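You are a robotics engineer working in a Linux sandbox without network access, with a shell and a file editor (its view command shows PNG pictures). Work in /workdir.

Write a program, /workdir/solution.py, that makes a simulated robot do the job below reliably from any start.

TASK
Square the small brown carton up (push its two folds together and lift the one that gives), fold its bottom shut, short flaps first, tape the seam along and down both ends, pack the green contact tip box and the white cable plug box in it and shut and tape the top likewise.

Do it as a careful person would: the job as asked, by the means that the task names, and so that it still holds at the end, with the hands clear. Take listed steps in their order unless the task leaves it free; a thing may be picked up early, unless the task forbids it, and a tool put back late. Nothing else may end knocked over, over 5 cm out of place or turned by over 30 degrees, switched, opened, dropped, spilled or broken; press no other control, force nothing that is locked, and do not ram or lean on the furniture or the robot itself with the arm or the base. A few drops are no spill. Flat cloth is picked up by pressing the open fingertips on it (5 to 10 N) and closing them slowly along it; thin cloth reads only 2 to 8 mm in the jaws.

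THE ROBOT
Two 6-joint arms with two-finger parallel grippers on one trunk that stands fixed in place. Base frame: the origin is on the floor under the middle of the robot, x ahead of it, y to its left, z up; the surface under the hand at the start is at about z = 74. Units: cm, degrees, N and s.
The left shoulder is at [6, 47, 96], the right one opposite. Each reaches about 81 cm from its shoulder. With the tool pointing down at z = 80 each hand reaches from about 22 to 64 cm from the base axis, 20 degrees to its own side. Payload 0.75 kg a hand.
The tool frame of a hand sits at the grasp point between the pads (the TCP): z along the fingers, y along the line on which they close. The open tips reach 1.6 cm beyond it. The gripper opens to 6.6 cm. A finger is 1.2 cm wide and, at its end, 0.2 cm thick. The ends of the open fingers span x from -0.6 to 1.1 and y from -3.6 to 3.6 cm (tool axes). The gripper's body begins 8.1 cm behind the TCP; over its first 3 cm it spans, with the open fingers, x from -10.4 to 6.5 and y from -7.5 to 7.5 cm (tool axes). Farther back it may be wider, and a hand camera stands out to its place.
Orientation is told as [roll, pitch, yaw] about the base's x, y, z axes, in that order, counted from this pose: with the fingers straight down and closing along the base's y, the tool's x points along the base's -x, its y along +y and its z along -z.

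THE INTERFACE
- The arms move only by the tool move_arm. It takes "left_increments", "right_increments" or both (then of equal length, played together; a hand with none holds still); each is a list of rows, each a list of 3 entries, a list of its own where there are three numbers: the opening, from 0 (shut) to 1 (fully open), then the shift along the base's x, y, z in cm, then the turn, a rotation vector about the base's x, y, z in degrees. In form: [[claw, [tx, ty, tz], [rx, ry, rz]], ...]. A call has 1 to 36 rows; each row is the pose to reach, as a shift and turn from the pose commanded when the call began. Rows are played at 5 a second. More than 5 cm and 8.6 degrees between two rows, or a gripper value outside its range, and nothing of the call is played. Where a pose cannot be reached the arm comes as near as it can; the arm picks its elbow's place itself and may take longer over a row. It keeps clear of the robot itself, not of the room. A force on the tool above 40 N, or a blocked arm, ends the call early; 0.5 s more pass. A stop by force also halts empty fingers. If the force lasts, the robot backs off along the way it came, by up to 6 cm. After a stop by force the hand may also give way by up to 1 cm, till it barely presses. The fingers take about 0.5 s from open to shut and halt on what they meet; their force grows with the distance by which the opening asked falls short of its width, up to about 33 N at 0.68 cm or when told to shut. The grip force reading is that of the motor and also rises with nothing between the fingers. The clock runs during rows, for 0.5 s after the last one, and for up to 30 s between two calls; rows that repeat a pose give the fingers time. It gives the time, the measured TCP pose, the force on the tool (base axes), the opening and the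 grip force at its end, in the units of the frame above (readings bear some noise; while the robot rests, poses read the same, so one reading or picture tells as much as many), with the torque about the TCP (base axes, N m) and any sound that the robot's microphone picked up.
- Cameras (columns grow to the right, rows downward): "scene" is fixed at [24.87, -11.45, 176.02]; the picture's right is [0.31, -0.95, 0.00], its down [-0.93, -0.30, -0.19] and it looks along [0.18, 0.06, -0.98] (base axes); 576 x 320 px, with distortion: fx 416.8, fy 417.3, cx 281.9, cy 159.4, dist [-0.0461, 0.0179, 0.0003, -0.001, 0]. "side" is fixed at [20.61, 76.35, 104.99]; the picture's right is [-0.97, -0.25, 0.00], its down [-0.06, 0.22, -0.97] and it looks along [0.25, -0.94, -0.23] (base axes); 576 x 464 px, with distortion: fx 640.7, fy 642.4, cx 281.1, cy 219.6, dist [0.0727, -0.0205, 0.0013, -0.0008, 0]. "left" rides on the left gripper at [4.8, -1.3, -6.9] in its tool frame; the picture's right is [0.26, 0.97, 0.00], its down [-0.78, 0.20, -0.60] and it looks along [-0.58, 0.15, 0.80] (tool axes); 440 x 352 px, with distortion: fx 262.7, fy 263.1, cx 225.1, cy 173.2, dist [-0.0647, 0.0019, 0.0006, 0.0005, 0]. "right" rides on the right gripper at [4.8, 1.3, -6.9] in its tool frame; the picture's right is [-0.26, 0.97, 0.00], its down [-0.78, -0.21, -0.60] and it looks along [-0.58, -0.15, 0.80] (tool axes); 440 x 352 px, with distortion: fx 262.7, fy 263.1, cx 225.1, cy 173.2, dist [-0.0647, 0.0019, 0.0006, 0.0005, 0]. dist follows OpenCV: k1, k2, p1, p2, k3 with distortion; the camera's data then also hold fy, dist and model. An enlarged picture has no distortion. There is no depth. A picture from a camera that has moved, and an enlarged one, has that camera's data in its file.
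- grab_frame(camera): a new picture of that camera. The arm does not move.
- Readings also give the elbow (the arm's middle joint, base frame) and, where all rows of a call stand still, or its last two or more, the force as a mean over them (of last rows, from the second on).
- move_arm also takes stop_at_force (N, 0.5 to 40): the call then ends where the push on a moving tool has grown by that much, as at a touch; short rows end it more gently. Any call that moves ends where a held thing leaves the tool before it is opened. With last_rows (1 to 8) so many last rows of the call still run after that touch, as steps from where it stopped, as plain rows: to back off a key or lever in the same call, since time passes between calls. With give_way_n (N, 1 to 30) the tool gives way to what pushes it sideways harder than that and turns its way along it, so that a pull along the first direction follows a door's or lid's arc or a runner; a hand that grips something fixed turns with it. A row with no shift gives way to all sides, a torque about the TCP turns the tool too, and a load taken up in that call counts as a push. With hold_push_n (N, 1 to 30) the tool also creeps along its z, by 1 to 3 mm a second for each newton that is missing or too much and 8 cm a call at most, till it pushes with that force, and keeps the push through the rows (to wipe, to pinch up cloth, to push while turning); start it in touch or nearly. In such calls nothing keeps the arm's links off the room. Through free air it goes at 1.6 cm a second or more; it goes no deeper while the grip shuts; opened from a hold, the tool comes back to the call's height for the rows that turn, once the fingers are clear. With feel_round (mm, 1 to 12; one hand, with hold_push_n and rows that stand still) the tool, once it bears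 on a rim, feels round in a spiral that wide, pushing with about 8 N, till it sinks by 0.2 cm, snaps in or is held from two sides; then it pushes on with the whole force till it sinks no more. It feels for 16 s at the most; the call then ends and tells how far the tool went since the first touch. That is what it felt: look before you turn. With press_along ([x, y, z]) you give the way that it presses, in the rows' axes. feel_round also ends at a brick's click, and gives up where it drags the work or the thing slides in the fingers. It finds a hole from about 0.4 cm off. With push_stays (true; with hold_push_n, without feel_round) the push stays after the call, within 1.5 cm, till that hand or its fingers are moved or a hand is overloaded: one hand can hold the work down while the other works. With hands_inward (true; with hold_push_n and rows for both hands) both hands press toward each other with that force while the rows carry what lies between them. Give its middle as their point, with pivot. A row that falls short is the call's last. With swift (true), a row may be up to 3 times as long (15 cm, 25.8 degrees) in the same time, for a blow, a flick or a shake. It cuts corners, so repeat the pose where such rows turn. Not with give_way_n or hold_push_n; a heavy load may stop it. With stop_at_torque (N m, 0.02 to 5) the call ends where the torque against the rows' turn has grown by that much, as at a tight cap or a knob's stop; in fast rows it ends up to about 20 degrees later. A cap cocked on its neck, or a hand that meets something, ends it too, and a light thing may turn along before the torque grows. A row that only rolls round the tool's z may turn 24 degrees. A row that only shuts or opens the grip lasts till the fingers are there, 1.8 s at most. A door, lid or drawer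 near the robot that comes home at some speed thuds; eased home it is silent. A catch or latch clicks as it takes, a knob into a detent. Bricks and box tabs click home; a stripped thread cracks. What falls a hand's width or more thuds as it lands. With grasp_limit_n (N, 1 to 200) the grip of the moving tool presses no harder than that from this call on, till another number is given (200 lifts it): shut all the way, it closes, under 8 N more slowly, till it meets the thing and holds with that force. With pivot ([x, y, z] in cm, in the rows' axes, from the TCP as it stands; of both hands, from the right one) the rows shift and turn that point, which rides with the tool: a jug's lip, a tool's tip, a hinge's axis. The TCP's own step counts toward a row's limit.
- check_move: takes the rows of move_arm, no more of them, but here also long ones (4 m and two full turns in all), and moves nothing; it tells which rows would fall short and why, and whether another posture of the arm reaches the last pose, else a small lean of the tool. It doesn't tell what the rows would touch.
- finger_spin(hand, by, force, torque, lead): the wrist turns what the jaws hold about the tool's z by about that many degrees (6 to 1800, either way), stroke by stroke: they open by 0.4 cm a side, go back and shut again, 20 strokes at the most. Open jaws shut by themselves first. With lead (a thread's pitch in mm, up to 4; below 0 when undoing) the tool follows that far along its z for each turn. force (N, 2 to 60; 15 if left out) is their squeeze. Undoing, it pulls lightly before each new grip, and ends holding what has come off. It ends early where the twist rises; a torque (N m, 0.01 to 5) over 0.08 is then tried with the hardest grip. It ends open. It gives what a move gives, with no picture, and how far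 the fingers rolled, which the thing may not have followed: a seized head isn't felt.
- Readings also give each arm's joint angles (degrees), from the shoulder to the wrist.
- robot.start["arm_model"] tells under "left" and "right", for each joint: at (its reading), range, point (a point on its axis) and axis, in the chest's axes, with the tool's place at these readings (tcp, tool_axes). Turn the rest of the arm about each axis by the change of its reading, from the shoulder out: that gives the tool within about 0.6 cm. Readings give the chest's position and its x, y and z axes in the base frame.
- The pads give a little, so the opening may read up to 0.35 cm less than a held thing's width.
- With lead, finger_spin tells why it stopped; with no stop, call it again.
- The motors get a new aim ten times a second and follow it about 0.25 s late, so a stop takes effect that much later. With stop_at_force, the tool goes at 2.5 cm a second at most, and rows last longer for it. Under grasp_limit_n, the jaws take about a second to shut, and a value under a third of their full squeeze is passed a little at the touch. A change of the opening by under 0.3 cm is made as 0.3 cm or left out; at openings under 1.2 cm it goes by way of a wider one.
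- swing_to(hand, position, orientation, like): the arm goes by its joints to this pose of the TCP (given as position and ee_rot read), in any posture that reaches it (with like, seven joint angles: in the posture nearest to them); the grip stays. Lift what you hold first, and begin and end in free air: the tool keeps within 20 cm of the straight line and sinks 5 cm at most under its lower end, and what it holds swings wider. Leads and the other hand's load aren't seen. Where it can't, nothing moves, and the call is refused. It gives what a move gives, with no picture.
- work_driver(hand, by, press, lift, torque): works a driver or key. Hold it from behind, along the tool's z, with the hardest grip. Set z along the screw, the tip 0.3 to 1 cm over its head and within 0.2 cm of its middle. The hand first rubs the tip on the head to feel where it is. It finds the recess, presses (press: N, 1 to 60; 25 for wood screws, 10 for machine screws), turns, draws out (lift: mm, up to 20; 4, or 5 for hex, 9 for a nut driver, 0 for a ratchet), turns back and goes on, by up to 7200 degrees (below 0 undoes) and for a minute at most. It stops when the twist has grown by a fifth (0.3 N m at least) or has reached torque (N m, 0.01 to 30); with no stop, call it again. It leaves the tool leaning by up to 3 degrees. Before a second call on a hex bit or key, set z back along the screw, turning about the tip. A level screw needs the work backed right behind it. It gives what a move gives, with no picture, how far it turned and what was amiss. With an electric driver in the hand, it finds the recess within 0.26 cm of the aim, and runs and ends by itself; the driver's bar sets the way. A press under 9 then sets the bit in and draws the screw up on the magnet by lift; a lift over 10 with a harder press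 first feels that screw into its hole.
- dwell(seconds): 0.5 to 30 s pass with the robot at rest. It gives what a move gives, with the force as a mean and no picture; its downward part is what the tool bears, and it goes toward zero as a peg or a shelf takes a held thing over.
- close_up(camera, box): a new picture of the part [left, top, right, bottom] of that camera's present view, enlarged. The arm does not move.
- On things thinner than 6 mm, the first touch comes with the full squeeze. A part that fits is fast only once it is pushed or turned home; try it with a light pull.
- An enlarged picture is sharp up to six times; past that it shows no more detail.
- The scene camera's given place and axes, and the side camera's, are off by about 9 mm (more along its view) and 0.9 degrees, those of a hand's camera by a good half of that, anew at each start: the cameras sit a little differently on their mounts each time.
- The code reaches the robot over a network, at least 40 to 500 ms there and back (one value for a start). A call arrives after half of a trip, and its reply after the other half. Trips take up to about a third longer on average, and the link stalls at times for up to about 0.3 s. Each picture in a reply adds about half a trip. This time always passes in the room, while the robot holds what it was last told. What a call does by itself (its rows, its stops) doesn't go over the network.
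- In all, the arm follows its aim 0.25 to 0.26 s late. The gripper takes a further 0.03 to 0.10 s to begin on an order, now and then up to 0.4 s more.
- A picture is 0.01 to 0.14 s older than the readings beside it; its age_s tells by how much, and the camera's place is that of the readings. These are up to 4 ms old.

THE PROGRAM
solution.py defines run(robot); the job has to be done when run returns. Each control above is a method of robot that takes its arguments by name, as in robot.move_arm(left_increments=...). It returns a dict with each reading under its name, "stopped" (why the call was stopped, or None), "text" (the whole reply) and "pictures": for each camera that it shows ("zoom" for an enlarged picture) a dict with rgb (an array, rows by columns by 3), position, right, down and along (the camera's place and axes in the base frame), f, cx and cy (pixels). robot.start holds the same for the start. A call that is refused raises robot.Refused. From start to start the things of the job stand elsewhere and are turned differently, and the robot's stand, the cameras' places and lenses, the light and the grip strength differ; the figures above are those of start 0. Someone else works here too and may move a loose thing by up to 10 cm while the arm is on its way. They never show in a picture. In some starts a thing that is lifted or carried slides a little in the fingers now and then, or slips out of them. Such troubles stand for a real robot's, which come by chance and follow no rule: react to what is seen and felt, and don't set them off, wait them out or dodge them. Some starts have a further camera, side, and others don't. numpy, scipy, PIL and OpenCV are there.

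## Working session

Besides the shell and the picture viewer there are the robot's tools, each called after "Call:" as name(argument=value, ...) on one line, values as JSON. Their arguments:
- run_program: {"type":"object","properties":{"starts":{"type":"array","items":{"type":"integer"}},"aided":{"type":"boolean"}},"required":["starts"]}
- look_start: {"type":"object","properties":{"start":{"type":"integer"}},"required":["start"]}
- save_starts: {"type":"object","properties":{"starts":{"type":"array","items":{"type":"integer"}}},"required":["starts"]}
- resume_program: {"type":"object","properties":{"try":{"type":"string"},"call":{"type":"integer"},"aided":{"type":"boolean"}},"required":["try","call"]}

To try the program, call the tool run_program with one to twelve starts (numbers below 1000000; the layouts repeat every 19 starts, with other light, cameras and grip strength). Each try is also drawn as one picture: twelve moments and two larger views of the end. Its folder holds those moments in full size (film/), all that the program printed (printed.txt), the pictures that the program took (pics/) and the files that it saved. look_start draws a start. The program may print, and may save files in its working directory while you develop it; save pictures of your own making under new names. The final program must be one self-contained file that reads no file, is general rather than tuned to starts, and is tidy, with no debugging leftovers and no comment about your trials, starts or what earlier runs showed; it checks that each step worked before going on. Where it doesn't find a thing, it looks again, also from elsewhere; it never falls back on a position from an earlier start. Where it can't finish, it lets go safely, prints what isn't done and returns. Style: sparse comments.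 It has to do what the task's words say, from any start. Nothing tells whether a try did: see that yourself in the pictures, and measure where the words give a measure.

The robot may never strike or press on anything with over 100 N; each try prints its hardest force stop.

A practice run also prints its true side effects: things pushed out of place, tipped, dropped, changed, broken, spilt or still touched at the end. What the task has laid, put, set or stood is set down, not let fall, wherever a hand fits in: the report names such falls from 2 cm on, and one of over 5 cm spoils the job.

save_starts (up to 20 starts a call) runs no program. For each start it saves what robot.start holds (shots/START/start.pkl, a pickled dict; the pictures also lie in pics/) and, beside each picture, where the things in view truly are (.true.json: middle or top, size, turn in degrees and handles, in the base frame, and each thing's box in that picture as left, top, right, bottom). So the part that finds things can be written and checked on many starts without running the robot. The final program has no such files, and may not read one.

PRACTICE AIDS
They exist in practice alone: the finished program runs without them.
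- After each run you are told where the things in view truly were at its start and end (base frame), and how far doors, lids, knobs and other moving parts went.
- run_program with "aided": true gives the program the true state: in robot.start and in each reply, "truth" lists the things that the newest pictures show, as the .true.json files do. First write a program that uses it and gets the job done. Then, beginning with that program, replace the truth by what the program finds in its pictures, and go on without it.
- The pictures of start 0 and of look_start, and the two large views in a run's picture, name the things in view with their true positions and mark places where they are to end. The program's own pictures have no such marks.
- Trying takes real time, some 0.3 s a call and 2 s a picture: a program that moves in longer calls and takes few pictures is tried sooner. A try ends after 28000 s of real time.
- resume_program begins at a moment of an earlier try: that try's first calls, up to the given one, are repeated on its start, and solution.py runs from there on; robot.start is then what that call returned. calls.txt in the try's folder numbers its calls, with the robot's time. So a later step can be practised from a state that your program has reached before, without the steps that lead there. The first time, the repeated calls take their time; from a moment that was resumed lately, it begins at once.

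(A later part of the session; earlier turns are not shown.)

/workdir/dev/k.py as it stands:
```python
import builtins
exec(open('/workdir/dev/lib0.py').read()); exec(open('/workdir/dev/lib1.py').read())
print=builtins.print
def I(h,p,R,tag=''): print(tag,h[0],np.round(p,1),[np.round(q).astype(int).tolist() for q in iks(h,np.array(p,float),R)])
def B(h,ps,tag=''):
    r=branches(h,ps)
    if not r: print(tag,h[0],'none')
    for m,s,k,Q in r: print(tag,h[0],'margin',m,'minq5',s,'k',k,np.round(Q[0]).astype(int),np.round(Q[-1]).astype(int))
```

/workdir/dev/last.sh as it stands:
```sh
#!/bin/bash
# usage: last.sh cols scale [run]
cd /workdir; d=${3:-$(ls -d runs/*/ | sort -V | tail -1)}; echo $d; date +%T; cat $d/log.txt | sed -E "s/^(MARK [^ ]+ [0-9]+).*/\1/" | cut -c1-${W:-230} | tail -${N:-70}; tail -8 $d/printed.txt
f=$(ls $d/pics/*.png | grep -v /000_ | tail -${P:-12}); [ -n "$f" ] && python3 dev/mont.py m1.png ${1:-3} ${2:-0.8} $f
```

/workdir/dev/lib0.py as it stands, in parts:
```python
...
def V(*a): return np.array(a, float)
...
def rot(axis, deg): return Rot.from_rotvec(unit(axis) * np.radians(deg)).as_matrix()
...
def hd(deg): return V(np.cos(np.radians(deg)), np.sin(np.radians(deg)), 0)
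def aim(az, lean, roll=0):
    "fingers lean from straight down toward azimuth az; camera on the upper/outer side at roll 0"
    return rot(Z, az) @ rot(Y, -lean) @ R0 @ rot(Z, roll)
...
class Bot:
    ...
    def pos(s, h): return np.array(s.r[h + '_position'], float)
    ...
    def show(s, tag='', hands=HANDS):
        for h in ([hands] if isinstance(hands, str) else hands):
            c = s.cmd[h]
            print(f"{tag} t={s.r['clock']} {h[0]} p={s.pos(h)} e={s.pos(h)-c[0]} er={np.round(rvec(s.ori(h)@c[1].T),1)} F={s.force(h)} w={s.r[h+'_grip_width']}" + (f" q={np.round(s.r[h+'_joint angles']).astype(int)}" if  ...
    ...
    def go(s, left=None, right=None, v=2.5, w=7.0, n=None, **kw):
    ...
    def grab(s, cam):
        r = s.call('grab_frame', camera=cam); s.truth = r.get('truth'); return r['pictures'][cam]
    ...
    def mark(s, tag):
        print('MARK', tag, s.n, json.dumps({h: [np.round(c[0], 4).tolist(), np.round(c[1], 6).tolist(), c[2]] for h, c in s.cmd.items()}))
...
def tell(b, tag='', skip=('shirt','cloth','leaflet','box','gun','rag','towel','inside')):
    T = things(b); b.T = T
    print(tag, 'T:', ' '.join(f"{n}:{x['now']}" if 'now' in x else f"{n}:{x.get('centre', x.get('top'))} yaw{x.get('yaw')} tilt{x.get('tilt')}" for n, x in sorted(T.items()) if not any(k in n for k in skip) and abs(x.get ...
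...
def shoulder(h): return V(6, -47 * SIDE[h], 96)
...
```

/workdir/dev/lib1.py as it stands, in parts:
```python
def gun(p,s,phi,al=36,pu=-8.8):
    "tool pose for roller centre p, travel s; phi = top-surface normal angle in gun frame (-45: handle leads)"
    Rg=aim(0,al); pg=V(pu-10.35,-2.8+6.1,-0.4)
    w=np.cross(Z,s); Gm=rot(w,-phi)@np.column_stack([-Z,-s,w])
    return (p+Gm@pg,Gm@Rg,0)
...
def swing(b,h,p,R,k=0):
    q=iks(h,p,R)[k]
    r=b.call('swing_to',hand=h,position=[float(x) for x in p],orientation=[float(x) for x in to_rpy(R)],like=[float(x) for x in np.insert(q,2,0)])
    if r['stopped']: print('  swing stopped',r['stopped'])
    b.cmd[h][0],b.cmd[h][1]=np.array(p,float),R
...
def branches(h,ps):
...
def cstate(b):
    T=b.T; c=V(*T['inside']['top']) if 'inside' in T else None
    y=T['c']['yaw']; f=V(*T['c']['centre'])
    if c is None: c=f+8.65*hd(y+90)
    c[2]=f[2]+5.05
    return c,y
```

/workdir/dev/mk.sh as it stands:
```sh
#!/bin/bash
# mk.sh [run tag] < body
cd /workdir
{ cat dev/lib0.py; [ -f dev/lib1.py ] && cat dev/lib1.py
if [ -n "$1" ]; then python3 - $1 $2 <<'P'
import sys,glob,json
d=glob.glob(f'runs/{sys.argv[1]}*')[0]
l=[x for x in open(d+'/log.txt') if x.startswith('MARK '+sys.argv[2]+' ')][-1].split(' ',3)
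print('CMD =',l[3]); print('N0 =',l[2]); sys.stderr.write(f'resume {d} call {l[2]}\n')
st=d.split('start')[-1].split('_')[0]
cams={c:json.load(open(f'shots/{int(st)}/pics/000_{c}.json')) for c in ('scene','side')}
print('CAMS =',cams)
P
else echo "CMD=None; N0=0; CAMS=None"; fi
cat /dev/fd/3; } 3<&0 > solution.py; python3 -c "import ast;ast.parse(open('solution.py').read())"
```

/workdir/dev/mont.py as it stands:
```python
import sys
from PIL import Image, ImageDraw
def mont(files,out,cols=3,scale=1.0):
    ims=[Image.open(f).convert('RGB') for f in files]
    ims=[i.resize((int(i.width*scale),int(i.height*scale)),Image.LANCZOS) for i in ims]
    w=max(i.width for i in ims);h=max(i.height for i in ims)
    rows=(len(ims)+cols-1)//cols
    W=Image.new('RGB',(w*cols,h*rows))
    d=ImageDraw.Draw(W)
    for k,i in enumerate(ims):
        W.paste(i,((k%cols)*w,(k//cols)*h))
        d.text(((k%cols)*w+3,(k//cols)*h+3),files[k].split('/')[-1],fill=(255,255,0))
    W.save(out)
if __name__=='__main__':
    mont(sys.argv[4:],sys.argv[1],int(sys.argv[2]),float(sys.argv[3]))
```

```bash
cd /workdir; W=400 P=6 dev/last.sh 3 0.8
```

```text
runs/024_start0/
23:26:05
[(7, 16, 0), (4, 16, 1)]
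[(50, 50, 0), (31, 50, 1)]
L t=189.9 l p=[38.97 -8.07 93.76] e=[ 0.13 -0.43  1.98] er=[-1.9 -1.2 -0.3] F=[ 1.5 -3.2 12.5] w=0.0
 T: backB:90.0 backT:-1.1 c:[39.4, -22.8, 87.6] yaw-1.0 tilt90 frontB:-1.2 frontT:1.6 leftB:89.8 leftW:89.1 rightB:89.8 rightW:89.1
R t=195.5 l p=[39.08 -7.82 93.21] e=[ 0.24 -0.18  1.43] er=[-1.3 -0.9 -0.2] F=[-1.3  3.4 14.7] w=0.0
R t=195.5 r p=[ 44.08 -16.78  91.43] e=[ 0.73 -1.22 -0.25] er=[-0.8 -0.2 -1.2] F=[ 4.  -8.7  2.8] w=0.0
 T: backB:90.3 backT:13.7 c:[42.2, -15.7, 87.6] yaw12.0 tilt91 frontB:1.4 frontT:-3.4 leftB:90.0 leftW:88.8 rightB:90.0 rightW:88.8
L t=198.4 l p=[36.68 -9.83 93.35] e=[0.45 0.04 1.37] er=[-0.6 -1.5 -0.2] F=[-1.8  2.9 12.8] w=6.58
L t=198.4 r p=[ 43.55 -16.03  91.38] e=[ 0.2  -0.47 -0.3 ] er=[-0.4  0.1 -0.5] F=[ 0.4 -4.3  1.8] w=0.0
 T: backB:90.3 backT:2.4 c:[42.7, -14.7, 87.6] yaw14.0 tilt90 frontB:1.4 frontT:1.3 leftB:90.0 leftW:88.8 rightB:90.0 rightW:88.8
 T: backB:90.3 backT:2.1 c:[42.7, -14.7, 87.6] yaw14.0 tilt90 frontB:1.4 frontT:1.7 leftB:90.0 leftW:88.8 rightB:90.0 rightW:88.8
MARK shut 146
 T: c:[42.7, -14.7, 87.6] yaw14.0 tilt90 red tape gun:[46.1, -54.4, 76.9] yaw8.0 tilt0
{'name': 'red tape gun', 'centre': [46.1, -54.4, 76.9], 'size': [30.7, 12.5, 5.8], 'yaw': 8.0, 'tilt': 0, 'foot_top_z': [74.0, 79.8], 'handles': [[37.1, -57.5, 76.9]]}
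```

View /workdir/m1.png

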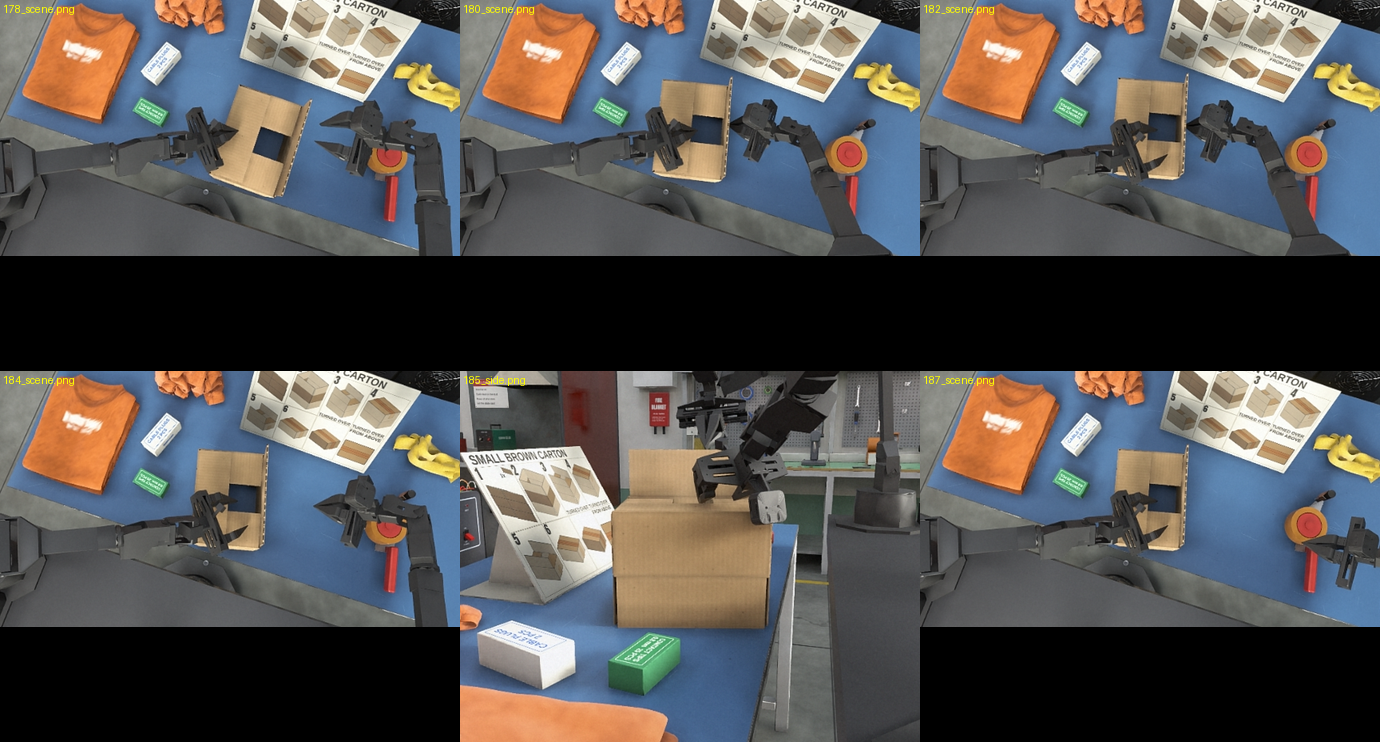

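```bash
cd /workdir
cat >> dev/lib1.py <<'E'
def gunpath(c,az,p0=3,p1=-52,dn=5):
    s=hd(az); E=12.3
    P=[(-E-4,-dn,p0),(-E-1.2,-dn,p0),(-E-1.2,0,p0),(-E,1.2,p0),(-E+6,1.2,-20),(-E+14,1.2,-40),(E,1.2,p1),(E+1.2,0,p1),(E+1.2,-dn,p1),(E+1.2,-dn,-20)]
    return [gun(c+s*a+Z*z,s,ph) for a,z,ph in P]
E
python3 - <<'E'
exec(open('/workdir/dev/k.py').read())
for az in (105,120,135,150,165,180):
  print('az',az)
  for cy in (-20,-15,-10,-5,0):
    o=''
    for cx in (39,43,47):
      for z in (93.2,85.2):
        ps=gunpath(V(cx,cy,z),az); r=branches('right',ps)
        d=max(np.linalg.norm(p-20*R[:,2]-shoulder('right')) for p,R,g in ps)
        o+=(f' [{r[0][0]:3d} {r[0][1]:2d} {d:.0f}]' if r else f' [  -  - {d:.0f}]')
      o+=' |'
    print('%4d'%cy,o)
E
```

```text
az 105
 -20  [  -  - 61] [-73  6 59] | [  -  - 62] [-74  7 60] | [  -  - 63] [  -  - 61] |
 -15  [  -  - 66] [  -  - 64] | [  -  - 66] [  -  - 65] | [  -  - 67] [  -  - 66] |
 -10  [  -  - 71] [  -  - 69] | [  -  - 71] [  -  - 70] | [  -  - 72] [  -  - 70] |
  -5  [  -  - 75] [  -  - 74] | [  -  - 76] [  -  - 74] | [  -  - 77] [  -  - 75] |
   0  [  -  - 80] [  -  - 79] | [  -  - 81] [  -  - 79] | [  -  - 81] [  -  - 80] |
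az 120
 -20  [-66 31 54] [-77 17 51] | [-62 32 54] [-78 17 52] | [-57 33 54] [-74 18 52] |
 -15  [-63 26 58] [-75 14 56] | [-59 27 59] [-74 16 56] | [-55 29 59] [-69 19 57] |
 -10  [  -  - 63] [  -  - 61] | [  -  - 63] [  -  - 61] | [  -  - 64] [  -  - 62] |
  -5  [  -  - 68] [  -  - 66] | [  -  - 68] [  -  - 66] | [  -  - 68] [  -  - 67] |
   0  [  -  - 73] [  -  - 71] | [  -  - 73] [  -  - 71] | [  -  - 73] [  -  - 72] |
az 135
 -20  [-62 31 45] [-81 15 43] | [-60 29 48] [-79 14 44] | [-57 28 51] [-76 14 47] |
 -15  [-60 32 50] [-78 16 48] | [-56 31 50] [-74 16 47] | [-53 31 52] [-71 17 48] |
 -10  [-56 33 55] [-73 18 52] | [-52 33 55] [-69 18 52] | [-48 34 55] [-65 20 52] |
  -5  [-52 30 59] [-67 20 57] | [-48 34 59] [-63 21 57] | [-43 38 59] [-58 23 57] |
   0  [  -  - 64] [  -  - 62] | [  -  - 64] [  -  - 62] | [  -  - 64] [  -  - 62] |
az 150
 -20  [-64 25 50] [-84  9 46] | [-63 22 53] [-84  7 50] | [-63 20 57] [-85  6 54] |
 -15  [-61 26 50] [-81 11 47] | [-60 24 54] [-80 10 50] | [-59 23 57] [-80  9 54] |
 -10  [-57 28 52] [-76 14 48] | [-56 27 55] [-74 13 51] | [-54 26 58] [-73 13 55] |
  -5  [-52 31 53] [-69 17 49] | [-50 30 56] [-67 17 53] | [-48 30 60] [-65 17 56] |
   0  [-45 35 55] [-62 21 53] | [-43 35 58] [-59 21 55] | [  -  - 61] [-56 22 58] |
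az 165
 -20  [-64 19 55] [-90  2 52] | [-64 16 58] [ 29  2 56] | [  -  - 62] [-76  5 60] |
 -15  [-64 19 56] [-88  3 53] | [-65 16 59] [ 27  1 57] | [  -  - 63] [-78  2 60] |
 -10  [-63 20 57] [-85  6 54] | [-63 18 60] [-88  4 58] | [  -  - 64] [  -  - 61] |
  -5  [-59 22 59] [-80  9 56] | [  -  - 62] [-81  7 59] | [  -  - 65] [  -  - 63] |
   0  [  -  - 61] [-73 12 58] | [  -  - 64] [  -  - 61] | [  -  - 67] [  -  - 65] |
az 180
 -20  [-50 15 60] [-71  2 57] | [  -  - 64] [  -  - 61] | [  -  - 67] [  -  - 65] |
 -15  [  -  - 61] [-80  5 59] | [  -  - 65] [  -  - 62] | [  -  - 68] [  -  - 66] |
 -10  [  -  - 63] [-75  5 60] | [  -  - 66] [  -  - 64] | [  -  - 70] [  -  - 67] |
  -5  [  -  - 64] [  -  - 62] | [  -  - 68] [  -  - 66] | [  -  - 71] [  -  - 69] |
   0  [  -  - 67] [  -  - 64] | [  -  - 70] [  -  - 68] | [  -  - 73] [  -  - 71] |
```

```bash
cd /workdir; python3 - <<'E'
exec(open('/workdir/dev/k.py').read())
for az,c in ((135,V(43,-12,93.2)),(135,V(43,-12,85.2)),(160,V(41,-12,93.2))):
    ps=gunpath(c,az)
    for r in branches('right',ps):
        Q=r[3]; print(az,c,r[:3]); print(np.round(Q[::4]).astype(int).T)
E
```

```text
135 [ 43.  -12.   93.2] (-54, 32, 0)
[[ 12  16  24  40  56  69  79  87  89  84  74]
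 [ 12   9   3  -1   0   5  13  23  30  21  10]
 [ 88  86  88  94  96  93  87  75  75  85  92]
 [ 45  39  24 -11 -43 -60 -67 -70 -72 -67 -54]
 [ 41  43  39  32  38  49  59  69  70  59  45]
 [124 133 146 173 200 213 216 215 221 228 227]]
135 [ 43.  -12.   93.2] (-78, 32, 1)
[[  12   16   24   40   56   69   79   87   89   84   74]
 [  12    9    3   -1    0    5   13   23   30   21   10]
 [  88   86   88   94   96   93   87   75   75   85   92]
 [-135 -141 -156 -191 -223 -240 -247 -250 -252 -247 -234]
 [ -41  -43  -39  -32  -38  -49  -59  -69  -70  -59  -45]
 [ -56  -47  -34   -7   20   33   36   35   41   48   47]]
135 [ 43.  -12.   85.2] (-71, 18, 0)
[[ 12  16  24  40  56  69  79  87  89  84  74]
 [ 17  12   5   1   3   9  18  28  36  27  14]
 [ 97  97 100 106 107 104  96  84  81  92 102]
 [ 60  52  36 -20 -61 -73 -75 -75 -77 -75 -68]
 [ 32  32  26  18  28  43  55  65  67  55  38]
 [106 116 132 183 222 231 232 229 233 243 246]]
135 [ 43.  -12.   85.2] (-83, 18, 1)
[[  12   16   24   40   56   69   79   87   89   84   74]
 [  17   12    5    1    3    9   18   28   36   27   14]
 [  97   97  100  106  107  104   96   84   81   92  102]
 [-120 -128 -144 -200 -241 -253 -255 -255 -257 -255 -248]
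 [ -32  -32  -26  -18  -28  -43  -55  -65  -67  -55  -38]
 [ -74  -64  -48    3   42   51   52   49   53   63   66]]
160 [ 41.  -12.   93.2] (-62, 21, 0)
[[ 15  16  22  32  46  62  78  92  97  87  70]
 [ 33  27  16   1  -7 -11 -10  -6   1  -5 -11]
 [ 56  59  70  91 104 112 116 115 118 120 117]
 [ 49  47  43  34  11 -39 -68 -77 -85 -77 -33]
 [ 65  66  58  40  25  22  34  48  52  37  22]
 [116 119 118 117 134 181 210 220 233 231 195]]
160 [ 41.  -12.   93.2] (-92, 21, 1)
[[  15   16   22   32   46   62   78   92   97   87   70]
 [  33   27   16    1   -7  -11  -10   -6    1   -5  -11]
 [  56   59   70   91  104  112  116  115  118  120  117]
 [-131 -133 -137 -146 -169 -219 -248 -257 -265 -257 -213]
 [ -65  -66  -58  -40  -25  -22  -34  -48  -52  -37  -22]
 [ -64  -61  -62  -63  -46    1   30   40   53   51   15]]
```

```bash
cd /workdir
dev/mk.sh 022 ratchet <<'E'
def run(robot):
    b=Bot(robot)
    c=V(39.6,-5.2,92.65); y=-95
    def A(h,c,y,phi,g,back=0,dz=0,lean=75):
        if h=='right': y+=180
        a=hd(y); u=hd(y+90); M=rot(a,phi); R=aim(y,lean)
        return (c+8.55*u+M@(-9.3*a+Z*6-R[:,2]*back)+Z*dz,M@R,g)
    b.go(right=[(b.pos('right')+V(0,-10,2),),(b.pos('right')+V(0,-22,2),)])
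    c2=V(40.2,-6.5,92.65); y2=-92; c1=V(43,-10,92.65); y1=-45
    ts=np.linspace(0,1,8)
    ps=[A('right',c2,y2,0,.7,7,lean=65),A('right',c2,y2,0,.7,lean=65)]+[A('right',c2,y2,t,0,lean=65) for t in (20,40,55,72,50,35)]+[A('right',c2+(c1-c2)*t,y2+(y1-y2)*t,35,0,lean=65) for t in ts]
    r=branches('right',ps); print([x[:3] for x in r]); swing(b,'right',*ps[0][:2],r[0][2])
    b.go(right=ps[:2]); b.go(right=(None,None,0),n=3)
    b.go(right=ps[2:6],left=[A('left',c,y,t,0) for t in (40,50,60,72)],w=4); b.show('twist'); b.grab('scene'); tell(b)
    b.go(right=ps[6:],left=[A('left',c,y,t,0) for t in (50,35)]+[A('left',c+(c1-c)*t,y+(y1-y)*t,35,0) for t in ts],w=4); b.show('yaw'); b.grab('scene'); tell(b)
    b.go(right=(None,None,0.3),left=(None,None,0.3),n=2)
    b.go(right=A('right',c1,y1,35,.3,6,lean=65),left=A('left',c1,y1,35,.3,6)); b.go(right=(b.cmd['right'][0]+V(-3,-6,5),),left=(b.cmd['left'][0]+V(3,8,5),))
    b.grab('scene'); tell(b); c,y=cstate(b); print(c,y)
    b.mark('yawed')
    f=hd(y); l=hd(y+90)
    def Rh(t,up=0,r=6.2):
        R=aim(y+90,45); t=np.radians(t); return (c-l*(8.5-r*np.sin(t))+Z*(r*np.cos(t)+up+0.3)-1.6*R[:,2],R,0)
    def Lh(t,up=0,r=6.2,g=0):
        R=aim(y-50,50,180); t=np.radians(t); T1=c+0*f+l*(8.5-r*np.sin(t))+Z*(r*np.cos(t)+up+0.3)
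        return (T1-g*3.3*hd(y+40)-1.6*R[:,2],R,g)
    ts=[(5,5),(10,0),(30,0),(45,0),(60,0),(75,0),(90,0),(90,-2)]
    for h,F in (('left',Lh),('right',Rh)):
        ps=[F(*t) for t in ts]; r=branches(h,ps); print([x[:3] for x in r]); swing(b,h,*ps[0][:2],r[0][2])
    b.go(left=[Lh(*t) for t in ts],right=[Rh(*t) for t in ts],v=1); b.show('fold'); b.grab('scene'); tell(b)
    b.go(left=[Lh(90,1),Lh(90,1,6.2,1),Lh(90,-2,6.2,1)],v=1); b.show('L'); b.grab('scene'); tell(b)
    b.go(right=Rh(0,5)); b.grab('scene'); tell(b); b.grab('side')
    b.mark('shut')
E
```

```text
resume runs/022_start0 call 120
```

Call:
resume_program(try="022_start0", call=120, aided=true)

```text
start 0: the program crashed; ended at 173 s after 12 calls; force stops 0; side effects: sp carton front bottom is still touched; picture: runs/025_start0/film.png
truly, at the start (base frame, cm): small brown carton middle [46.1, -7.1, 74.2], turned -90.0 degrees; green contact tip box middle [40.8, 17.8, 75.7], turned 77.0 degrees; small brown carton inside top [41.7, -7.1, 82.8], turned -90.0 degrees; white cable plug box middle [56.5, 21.0, 76.2], turned -20.0 degrees; small brown carton left bottom flap middle [37.1, -3.7, 74.9], turned to 0.0 degrees (shut 90.0, open 0.0); small brown carton left wall middle [46.1, -3.6, 74.9], turned to 2.0 degrees (shut 90.0, open 0.0); small brown carton front bottom flap middle [36.8, -7.2, 74.2], turned to 0.0 degrees (shut 90.0, open 0.0); small brown carton back bottom flap middle [36.9, -24.2, 75.2], turned to 0.0 degrees (shut 90.0, open 0.0); small brown carton left top flap middle [55.1, -3.5, 74.9], turned to 0.0 degrees (shut 90.0, open 0.0); folded orange t-shirt middle [51.0, 46.6, 76.9], turned -89.0 degrees; folded orange t-shirt middle [51.6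, 45.8, 74.9], turned -91.0 degrees; small brown carton back wall middle [46.3, -24.1, 75.2], turned to 178.0 degrees (shut 90.0, open 0.0); small brown carton front top flap middle [55.5, -7.1, 74.2], turned to 0.0 degrees (shut 90.0, open 0.0)
truly, at the end (base frame, cm): small brown carton middle [35.8, -18.3, 87.6], turned -54.0 degrees; green contact tip box middle [40.7, 18.8, 75.7], turned 79.0 degrees; small brown carton inside top [42.8, -13.2, 92.1], turned -54.0 degrees; white cable plug box middle [56.5, 21.0, 76.2], turned -20.0 degrees; small brown carton right bottom flap middle [47.5, -19.5, 92.7], turned to 85.3 degrees (shut 90.0, open 0.0); small brown carton front bottom flap middle [37.5, -17.0, 96.5], turned to 29.1 degrees (shut 90.0, open 0.0); small brown carton right wall middle [50.0, -23.0, 87.6], turned to 89.9 degrees (shut 90.0, open 0.0); small brown carton back bottom flap middle [48.1, -9.4, 96.4], turned to 30.8 degrees (shut 90.0, open 0.0); small brown carton left bottom flap middle [38.2, -6.8, 92.7], turned to 85.2 degrees (shut 90.0, open 0.0); small brown carton left wall middle [35.7, -3.3, 87.6], turned to 89.9 degrees (shut 90.0, open 0.0); small brown carton back wall middle [49.9, -8.1, 87.6], turned to 90.1 degrees (shut 90.0, open 0.0); small brown carton front top flap middle [35.8, -18.2, 78.3], turned to 0.4 degrees (shut 90.0, open 0.0); small brown carton left top flap middle [35.7, -3.3, 78.7], turned to -0.0 degrees (shut 90.0, open 0.0); small brown carton back top flap middle [49.9, -8.0, 78.3], turned to -0.8 degrees (shut 90.0, open 0.0); carton leaflet middle [75.2, -23.2, 87.3], turned -93.0 degrees; red tape gun middle [46.1, -54.4, 76.9], turned 8.0 degrees
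truly, parts that move: small brown carton left bottom flap turns from 90 (shut) to 0 (open) degrees: 0 at the start, 0 to 88.7 on the way, 85.2 at the end; small brown carton left wall turns from 90 (shut) to 0 (open) degrees: 2 at the start, 2 to 90.7 on the way, 89.9 at the end; small brown carton front bottom flap turns from 90 (shut) to 0 (open) degrees: 0 at the start, -1.3 to 70.8 on the way, 29.1 at the end; small brown carton back bottom flap turns from 90 (shut) to 0 (open) degrees: 0 at the start, 0 to 67.2 on the way, 30.8 at the end; small brown carton left top flap turns from 90 (shut) to 0 (open) degrees: 0 at the start, 0 to 0 on the way, -0 at the end; small brown carton back wall turns from 90 (shut) to 0 (open) degrees: 178 at the start, 89.3 to 178 on the way, 90.1 at the end; small brown carton front top flap turns from 90 (shut) to 0 (open) degrees: 0 at the start, -0.7 to 0.4 on the way, 0.4 at the end; small brown carton right bottom flap turns from 90 (shut) to 0 (open) degrees: 85.9 at the start, 85.3 to 88.9 on the way, 85.3 at the end
Traceback (most recent call last):
  File "solution.py", line 234, in run
    ps=[F(*t) for t in ts]; r=branches(h,ps); print([x[:3] for x in r]); swing(b,h,*ps[0][:2],r[0][2])
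                                                                                              ~^^^
IndexError: list index out of range
```

```bash
cd /workdir; P=7 dev/last.sh 3 0.8
```

```text
runs/025_start0/
23:29:03
[(-2, 51, 1), (-23, 51, 0)]
twist t=162.8 l p=[42.9   3.64 94.09] e=[-0.34 -0.18 -0.41] er=[ 0.6  1.3 -0.5] F=[ 0.1 -2.6  2. ] w=0.26
twist t=162.8 r p=[ 36.62 -15.72  93.91] e=[-0.41 -0.02 -0.59] er=[-0.3 -0.9  0.4] F=[-3.3 -0.1  2.4] w=0.26
 T: backB:67.2 backT:1.4 c:[31.6, -6.5, 87.7] yaw-91.0 tilt90 frontB:70.8 leftB:88.7 leftW:90.7 rightB:88.9 rightW:90.7
  IK? right (24, 'limit', array([ 17.,  60.,  33.,  61., 128., -73.]))
  >> ['right hand out of reach, approached as far as the arm can: row 25 (row 25: joint 5 at its end (1 is at the shoulder); short by 0.3 cm and 1.0 degrees)']
yaw t=168.6 l p=[39.44 -0.   97.5 ] e=[-0.6  -0.19 -0.06] er=[ 0.8 -0.3 -1.4] F=[-3.2  2.   5.1] w=0.29
yaw t=168.6 r p=[ 45.68 -20.08  97.13] e=[-0.28  0.11 -0.43] er=[ 0.2  0.3 -2. ] F=[-9.4 -1.7  1.6] w=0.26
 T: backB:33.1 backT:-0.8 c:[37.0, -16.2, 87.6] yaw-48.0 tilt90 frontB:35.5 leftB:85.9 leftW:89.9 rightB:85.8 rightW:89.9
  IK? right (0, 'limit', array([ 17.,  60.,  33.,  61., 128., -73.]))
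  IK? right (0, 'reach')
  >> ['right hand out of reach, approached as far as the arm can: row 1 (row 1: joint 5 at its end (1 is at the shoulder); short by 1.8 cm and 2.0 degrees)']
  IK? right (0, 'reach')
  >> ['right hand out of reach, approached as far as the arm can: row 3 (row 3: joint 5 at its end (1 is at the shoulder); short by 1.2 cm and 0.0 degrees)']
 T: backB:30.8 backT:-0.8 c:[35.8, -18.3, 87.6] yaw-54.0 tilt90 frontB:29.1 leftB:85.2 leftW:89.9 rightB:85.3 rightW:89.9
[ 42.8  -13.2   92.65] -54.0
MARK yawed 132
[]
  File "<frozen runpy>", line 203, in _run_module_as_main
  File "<frozen runpy>", line 88, in _run_code
  File "solution.py", line 234, in run
    ps=[F(*t) for t in ts]; r=branches(h,ps); print([x[:3] for x in r]); swing(b,h,*ps[0][:2],r[0][2])
                                                                                              ~^^^
IndexError: list index out of range
```

View /workdir/m1.png

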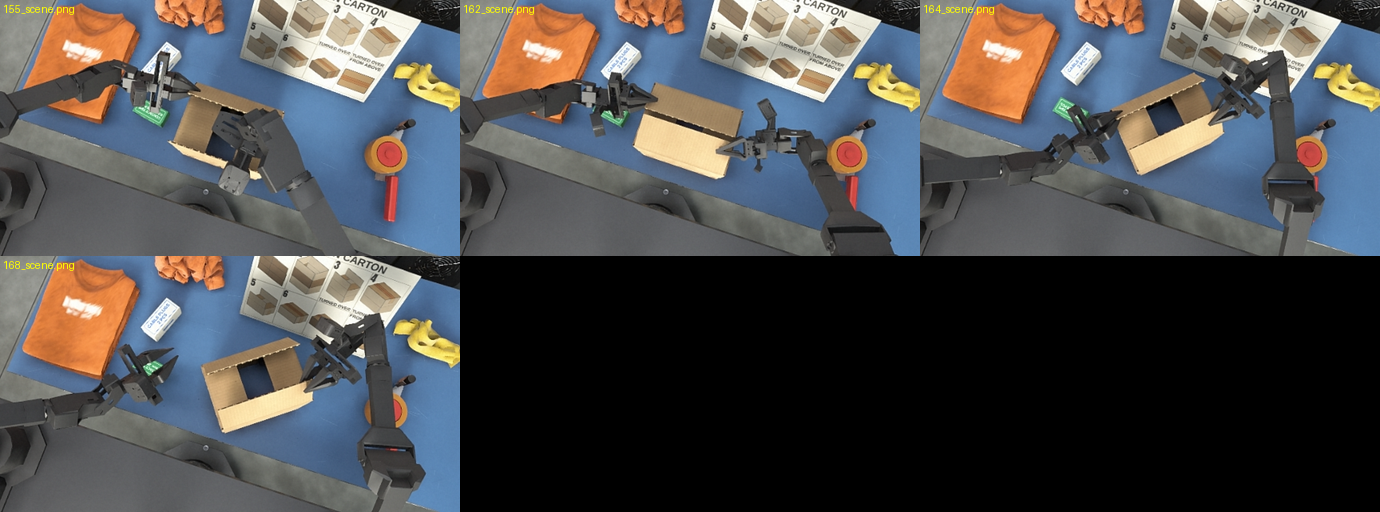

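```bash
cd /workdir; ls; cat dev/lib0.py
```

```text
dev
m1.png
m2.png
pics
runs
shots
solution.py
start0
import numpy as np, cv2, time, pickle, json
from scipy.spatial.transform import Rotation as Rot, Slerp
np.set_printoptions(precision=2, suppress=True, linewidth=200)
R0 = np.diag([-1.0, 1.0, -1.0])
X, Y, Z = np.eye(3)
def V(*a): return np.array(a, float)
def unit(v): v = np.asarray(v, float); return v / np.linalg.norm(v)
def rot(axis, deg): return Rot.from_rotvec(unit(axis) * np.radians(deg)).as_matrix()
def rvec(R): return np.degrees(Rot.from_matrix(R).as_rotvec())
def from_rpy(a): return Rot.from_euler('xyz', a, degrees=True).as_matrix() @ R0
def to_rpy(R): return Rot.from_matrix(R @ R0.T).as_euler('xyz', degrees=True)
def frame(z, x=None, y=None):
    z = unit(z)
    if x is not None:
        x = unit(np.asarray(x, float) - z * np.dot(x, z)); y = np.cross(z, x)
    else:
        y = unit(np.asarray(y, float) - z * np.dot(y, z)); x = np.cross(y, z)
    return np.column_stack([x, y, z])
def hd(deg): return V(np.cos(np.radians(deg)), np.sin(np.radians(deg)), 0)
def aim(az, lean, roll=0):
    "fingers lean from straight down toward azimuth az; camera on the upper/outer side at roll 0"
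    return rot(Z, az) @ rot(Y, -lean) @ R0 @ rot(Z, roll)
HANDS = ('left', 'right')
NOCMD=False
import builtins
_log=[]
def print(*a):
    open('log.txt','a').write(' '.join(str(x) for x in a)+'\n')
class Bot:
    showq=False
    def __init__(s, robot):
        cmd=CMD
        s.cams={c:dict({k:(np.array(v) if isinstance(v,list) else v) for k,v in p.items()},rgb=np.zeros((320 if c=='scene' else 464,576,3))) for c,p in CAMS.items()} if CAMS else robot.start['pictures']
        s.robot = robot; s.r = robot.start
        s.cmd = {h: [s.pos(h), s.ori(h), min(1, s.r[h + '_grip_width'] / 6.61)] for h in HANDS}
        if cmd and not NOCMD: s.cmd = {h: [np.array(c[0]), np.array(c[1]), c[2]] for h, c in cmd.items()}
        s.n = N0
    def pos(s, h): return np.array(s.r[h + '_position'], float)
    def ori(s, h): return from_rpy(s.r[h + '_ee_rot'])
    def force(s, h): return np.array(s.r[h + '_ft_force'], float)
    def show(s, tag='', hands=HANDS):
        for h in ([hands] if isinstance(hands, str) else hands):
            c = s.cmd[h]
            print(f"{tag} t={s.r['clock']} {h[0]} p={s.pos(h)} e={s.pos(h)-c[0]} er={np.round(rvec(s.ori(h)@c[1].T),1)} F={s.force(h)} w={s.r[h+'_grip_width']}" + (f" q={np.round(s.r[h+'_joint angles']).astype(int)}" if s.showq else ''))
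    def call(s, name, **kw):
        r = getattr(s.robot, name)(**kw); s.n += 1
        if 'left_position' in r: s.r = r
        return r
    def play(s, rows, **kw):
        n = max(len(v) for v in rows.values())
        for h in rows: rows[h] = rows[h] + [rows[h][-1]] * (n - len(rows[h]))
        for h, v in rows.items():
            q = joints(s.r, h); bad = None
            for k, (p, R, g) in enumerate(v):
                q2 = ik(h, p, R, q)
                if q2 is None: bad = (k, 'reach'); break
                if (q2 < LIM[:, 0]).any() or (q2 > LIM[:, 1]).any(): bad = (k, 'limit', np.round(q2)); break
                if np.abs(q2 - q).max() > 25: bad = (k, 'jump', np.round(q), np.round(q2))
                q = q2
            if bad: print('  IK?', h, bad)
        for i in range(0, n, 36):
            a = {}
            for h, v in rows.items():
                p0, R_, _ = s.cmd[h]
                a[h + '_increments'] = [[float(g), [float(x) for x in p - p0], [float(x) for x in rvec(R @ R_.T)]] for p, R, g in v[i:i + 36]]
            r = s.call('move_arm', **a, **kw)
            for h, v in rows.items(): s.cmd[h] = list(v[i:i + 36][-1])
            extra = [l for l in r['text'].split('\n') if not l.startswith(('clock', 'left_', 'right_', 'chest', 'left joints', 'right joints', 'stops so far'))]
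            if extra and not r['stopped']: print('  >>', extra)
            if r['stopped']:
                print('  stopped:', r['stopped'])
                for h in rows: s.cmd[h][0], s.cmd[h][1] = s.pos(h), s.ori(h)
                return False
        return True
    def go(s, left=None, right=None, v=2.5, w=7.0, n=None, **kw):
        "left/right: list of (p,R,g) waypoints (None keeps)"
        ways = {h: (t if isinstance(t, list) else [t]) for h, t in (('left', left), ('right', right)) if t is not None}
        cur = {h: list(s.cmd[h]) for h in ways}; rows = {h: [] for h in ways}
        for k in range(max(len(t) for t in ways.values())):
            nx = {}
            for h, t in ways.items():
                t = t[min(k, len(t) - 1)]; t = list(t) + [None] * (3 - len(t))
                nx[h] = [c if a is None else (np.asarray(a, float) if j < 2 else a) for j, (a, c) in enumerate(zip(t, cur[h]))]
            m = n or max(1, *[int(np.ceil(max(np.linalg.norm(nx[h][0] - cur[h][0]) / v, np.linalg.norm(rvec(nx[h][1] @ cur[h][1].T)) / w) - 1e-6)) for h in ways])
            for h in ways:
                d = Rot.from_matrix(nx[h][1] @ cur[h][1].T).as_rotvec()
                for i in range(1, m + 1):
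                    rows[h].append((cur[h][0] + (nx[h][0] - cur[h][0]) * i / m, Rot.from_rotvec(d * i / m).as_matrix() @ cur[h][1], nx[h][2]))
            cur = nx
        return s.play(rows, **kw)
    def grab(s, cam):
        r = s.call('grab_frame', camera=cam); s.truth = r.get('truth'); return r['pictures'][cam]
    def zoom(s, cam, box):
        r = s.call('close_up', camera=cam, box=[int(b) for b in box]); s.truth = r.get('truth'); return r['pictures']['zoom']
    def zoom_at(s, cam, P, size):
        p = s.cams[cam]
        u = project(p, P); d = np.dot(np.asarray(P) - p['position'], p['along']); hw = size / 2 * p['f'] / d
        H, W = p['rgb'].shape[:2]; hh = hw * H / W
        return s.zoom(cam, [max(0, u[0] - hw), max(0, u[1] - hh), min(W, u[0] + hw), min(H, u[1] + hh)])
    def mark(s, tag):
        print('MARK', tag, s.n, json.dumps({h: [np.round(c[0], 4).tolist(), np.round(c[1], 6).tolist(), c[2]] for h, c in s.cmd.items()}))
def project(p, P):
    d = np.asarray(P, float) - p['position']
    x, y = d @ p['right'] / (d @ p['along']), d @ p['down'] / (d @ p['along'])
    k = p.get('dist')
    if k is not None:
        r2 = x * x + y * y; a = 1 + k[0] * r2 + k[1] * r2 * r2
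        x, y = x * a + 2 * k[2] * x * y + k[3] * (r2 + 2 * x * x), y * a + k[2] * (r2 + 2 * y * y) + 2 * k[3] * x * y
    return np.stack([p['cx'] + p['f'] * x, p['cy'] + p.get('fy', p['f']) * y], -1)
def things(b):
    t = b.truth
    if isinstance(t, dict): t = t.get('things', t)
    return {x['name'].replace('small brown carton', 'c').replace(' bottom flap','B').replace(' top flap','T').replace(' wall','W').replace('c ','').strip(): x for x in t}
def tell(b, tag='', skip=('shirt','cloth','leaflet','box','gun','rag','towel','inside')):
    T = things(b); b.T = T
    print(tag, 'T:', ' '.join(f"{n}:{x['now']}" if 'now' in x else f"{n}:{x.get('centre', x.get('top'))} yaw{x.get('yaw')} tilt{x.get('tilt')}" for n, x in sorted(T.items()) if not any(k in n for k in skip) and abs(x.get('now',1))>0.6 and n not in ('backW',)))
SIDE = {'left': -1, 'right': 1}
TOOL = rot(Y, -90) @ R0
LIM = np.array([[-175, 175], [-104, 70], [2, 178], [-175, 175], [-105, 126], [-175, 175]], float)
def shoulder(h): return V(6, -47 * SIDE[h], 96)
def fk(h, q):
    s = SIDE[h]; A = rot(Z, s * q[0]); e = shoulder(h) + A @ rot(Y, q[1]) @ V(5.955, 0, 30)
    B = A @ rot(Y, q[1] + q[2] - 90); w = e + 30 * B[:, 0]
    R = B @ rot(X, s * q[3]) @ rot(Y, q[4]) @ rot(X, s * q[5]) @ TOOL
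    return w + 20 * R[:, 2], R, e, w
def ik(h, p, R, near=None):
    s = SIDE[h]; d = p - 20 * R[:, 2] - shoulder(h); L = np.linalg.norm(d); a = np.hypot(5.955, 30)
    if L > a + 29.9: return None
    az = np.degrees(np.arctan2(d[1], d[0])); el = np.arctan2(d[2], np.hypot(d[0], d[1]))
    up = el + np.arccos((a * a + L * L - 900) / (2 * a * L)); dn = el - np.arccos((900 + L * L - a * a) / (60 * L))
    q2 = 90 - np.degrees(up) - np.degrees(np.arctan2(5.955, 30)); q3 = 90 - np.degrees(dn) - q2
    M = (rot(Z, az) @ rot(Y, q2 + q3 - 90)).T @ R @ TOOL.T
    q5 = np.degrees(np.arccos(np.clip(M[0, 0], -1, 1)))
    q4 = np.degrees(np.arctan2(M[1, 0], -M[2, 0])); q6 = np.degrees(np.arctan2(M[0, 1], M[0, 2]))
    near = np.zeros(6) if near is None else near
    c = [V(s * az, q2, q3, s * q4, q5, s * q6), V(s * az, q2, q3, s * q4 + 180, -q5, s * q6 + 180)]
    for q in c: q[[3, 5]] = (q[[3, 5]] - near[[3, 5]] + 180) % 360 - 180 + near[[3, 5]]
    return min(c, key=lambda q: np.abs(q - near)[3:].sum())
def joints(r, h): return np.delete(np.array(r[h + '_joint angles'], float), 2)
```

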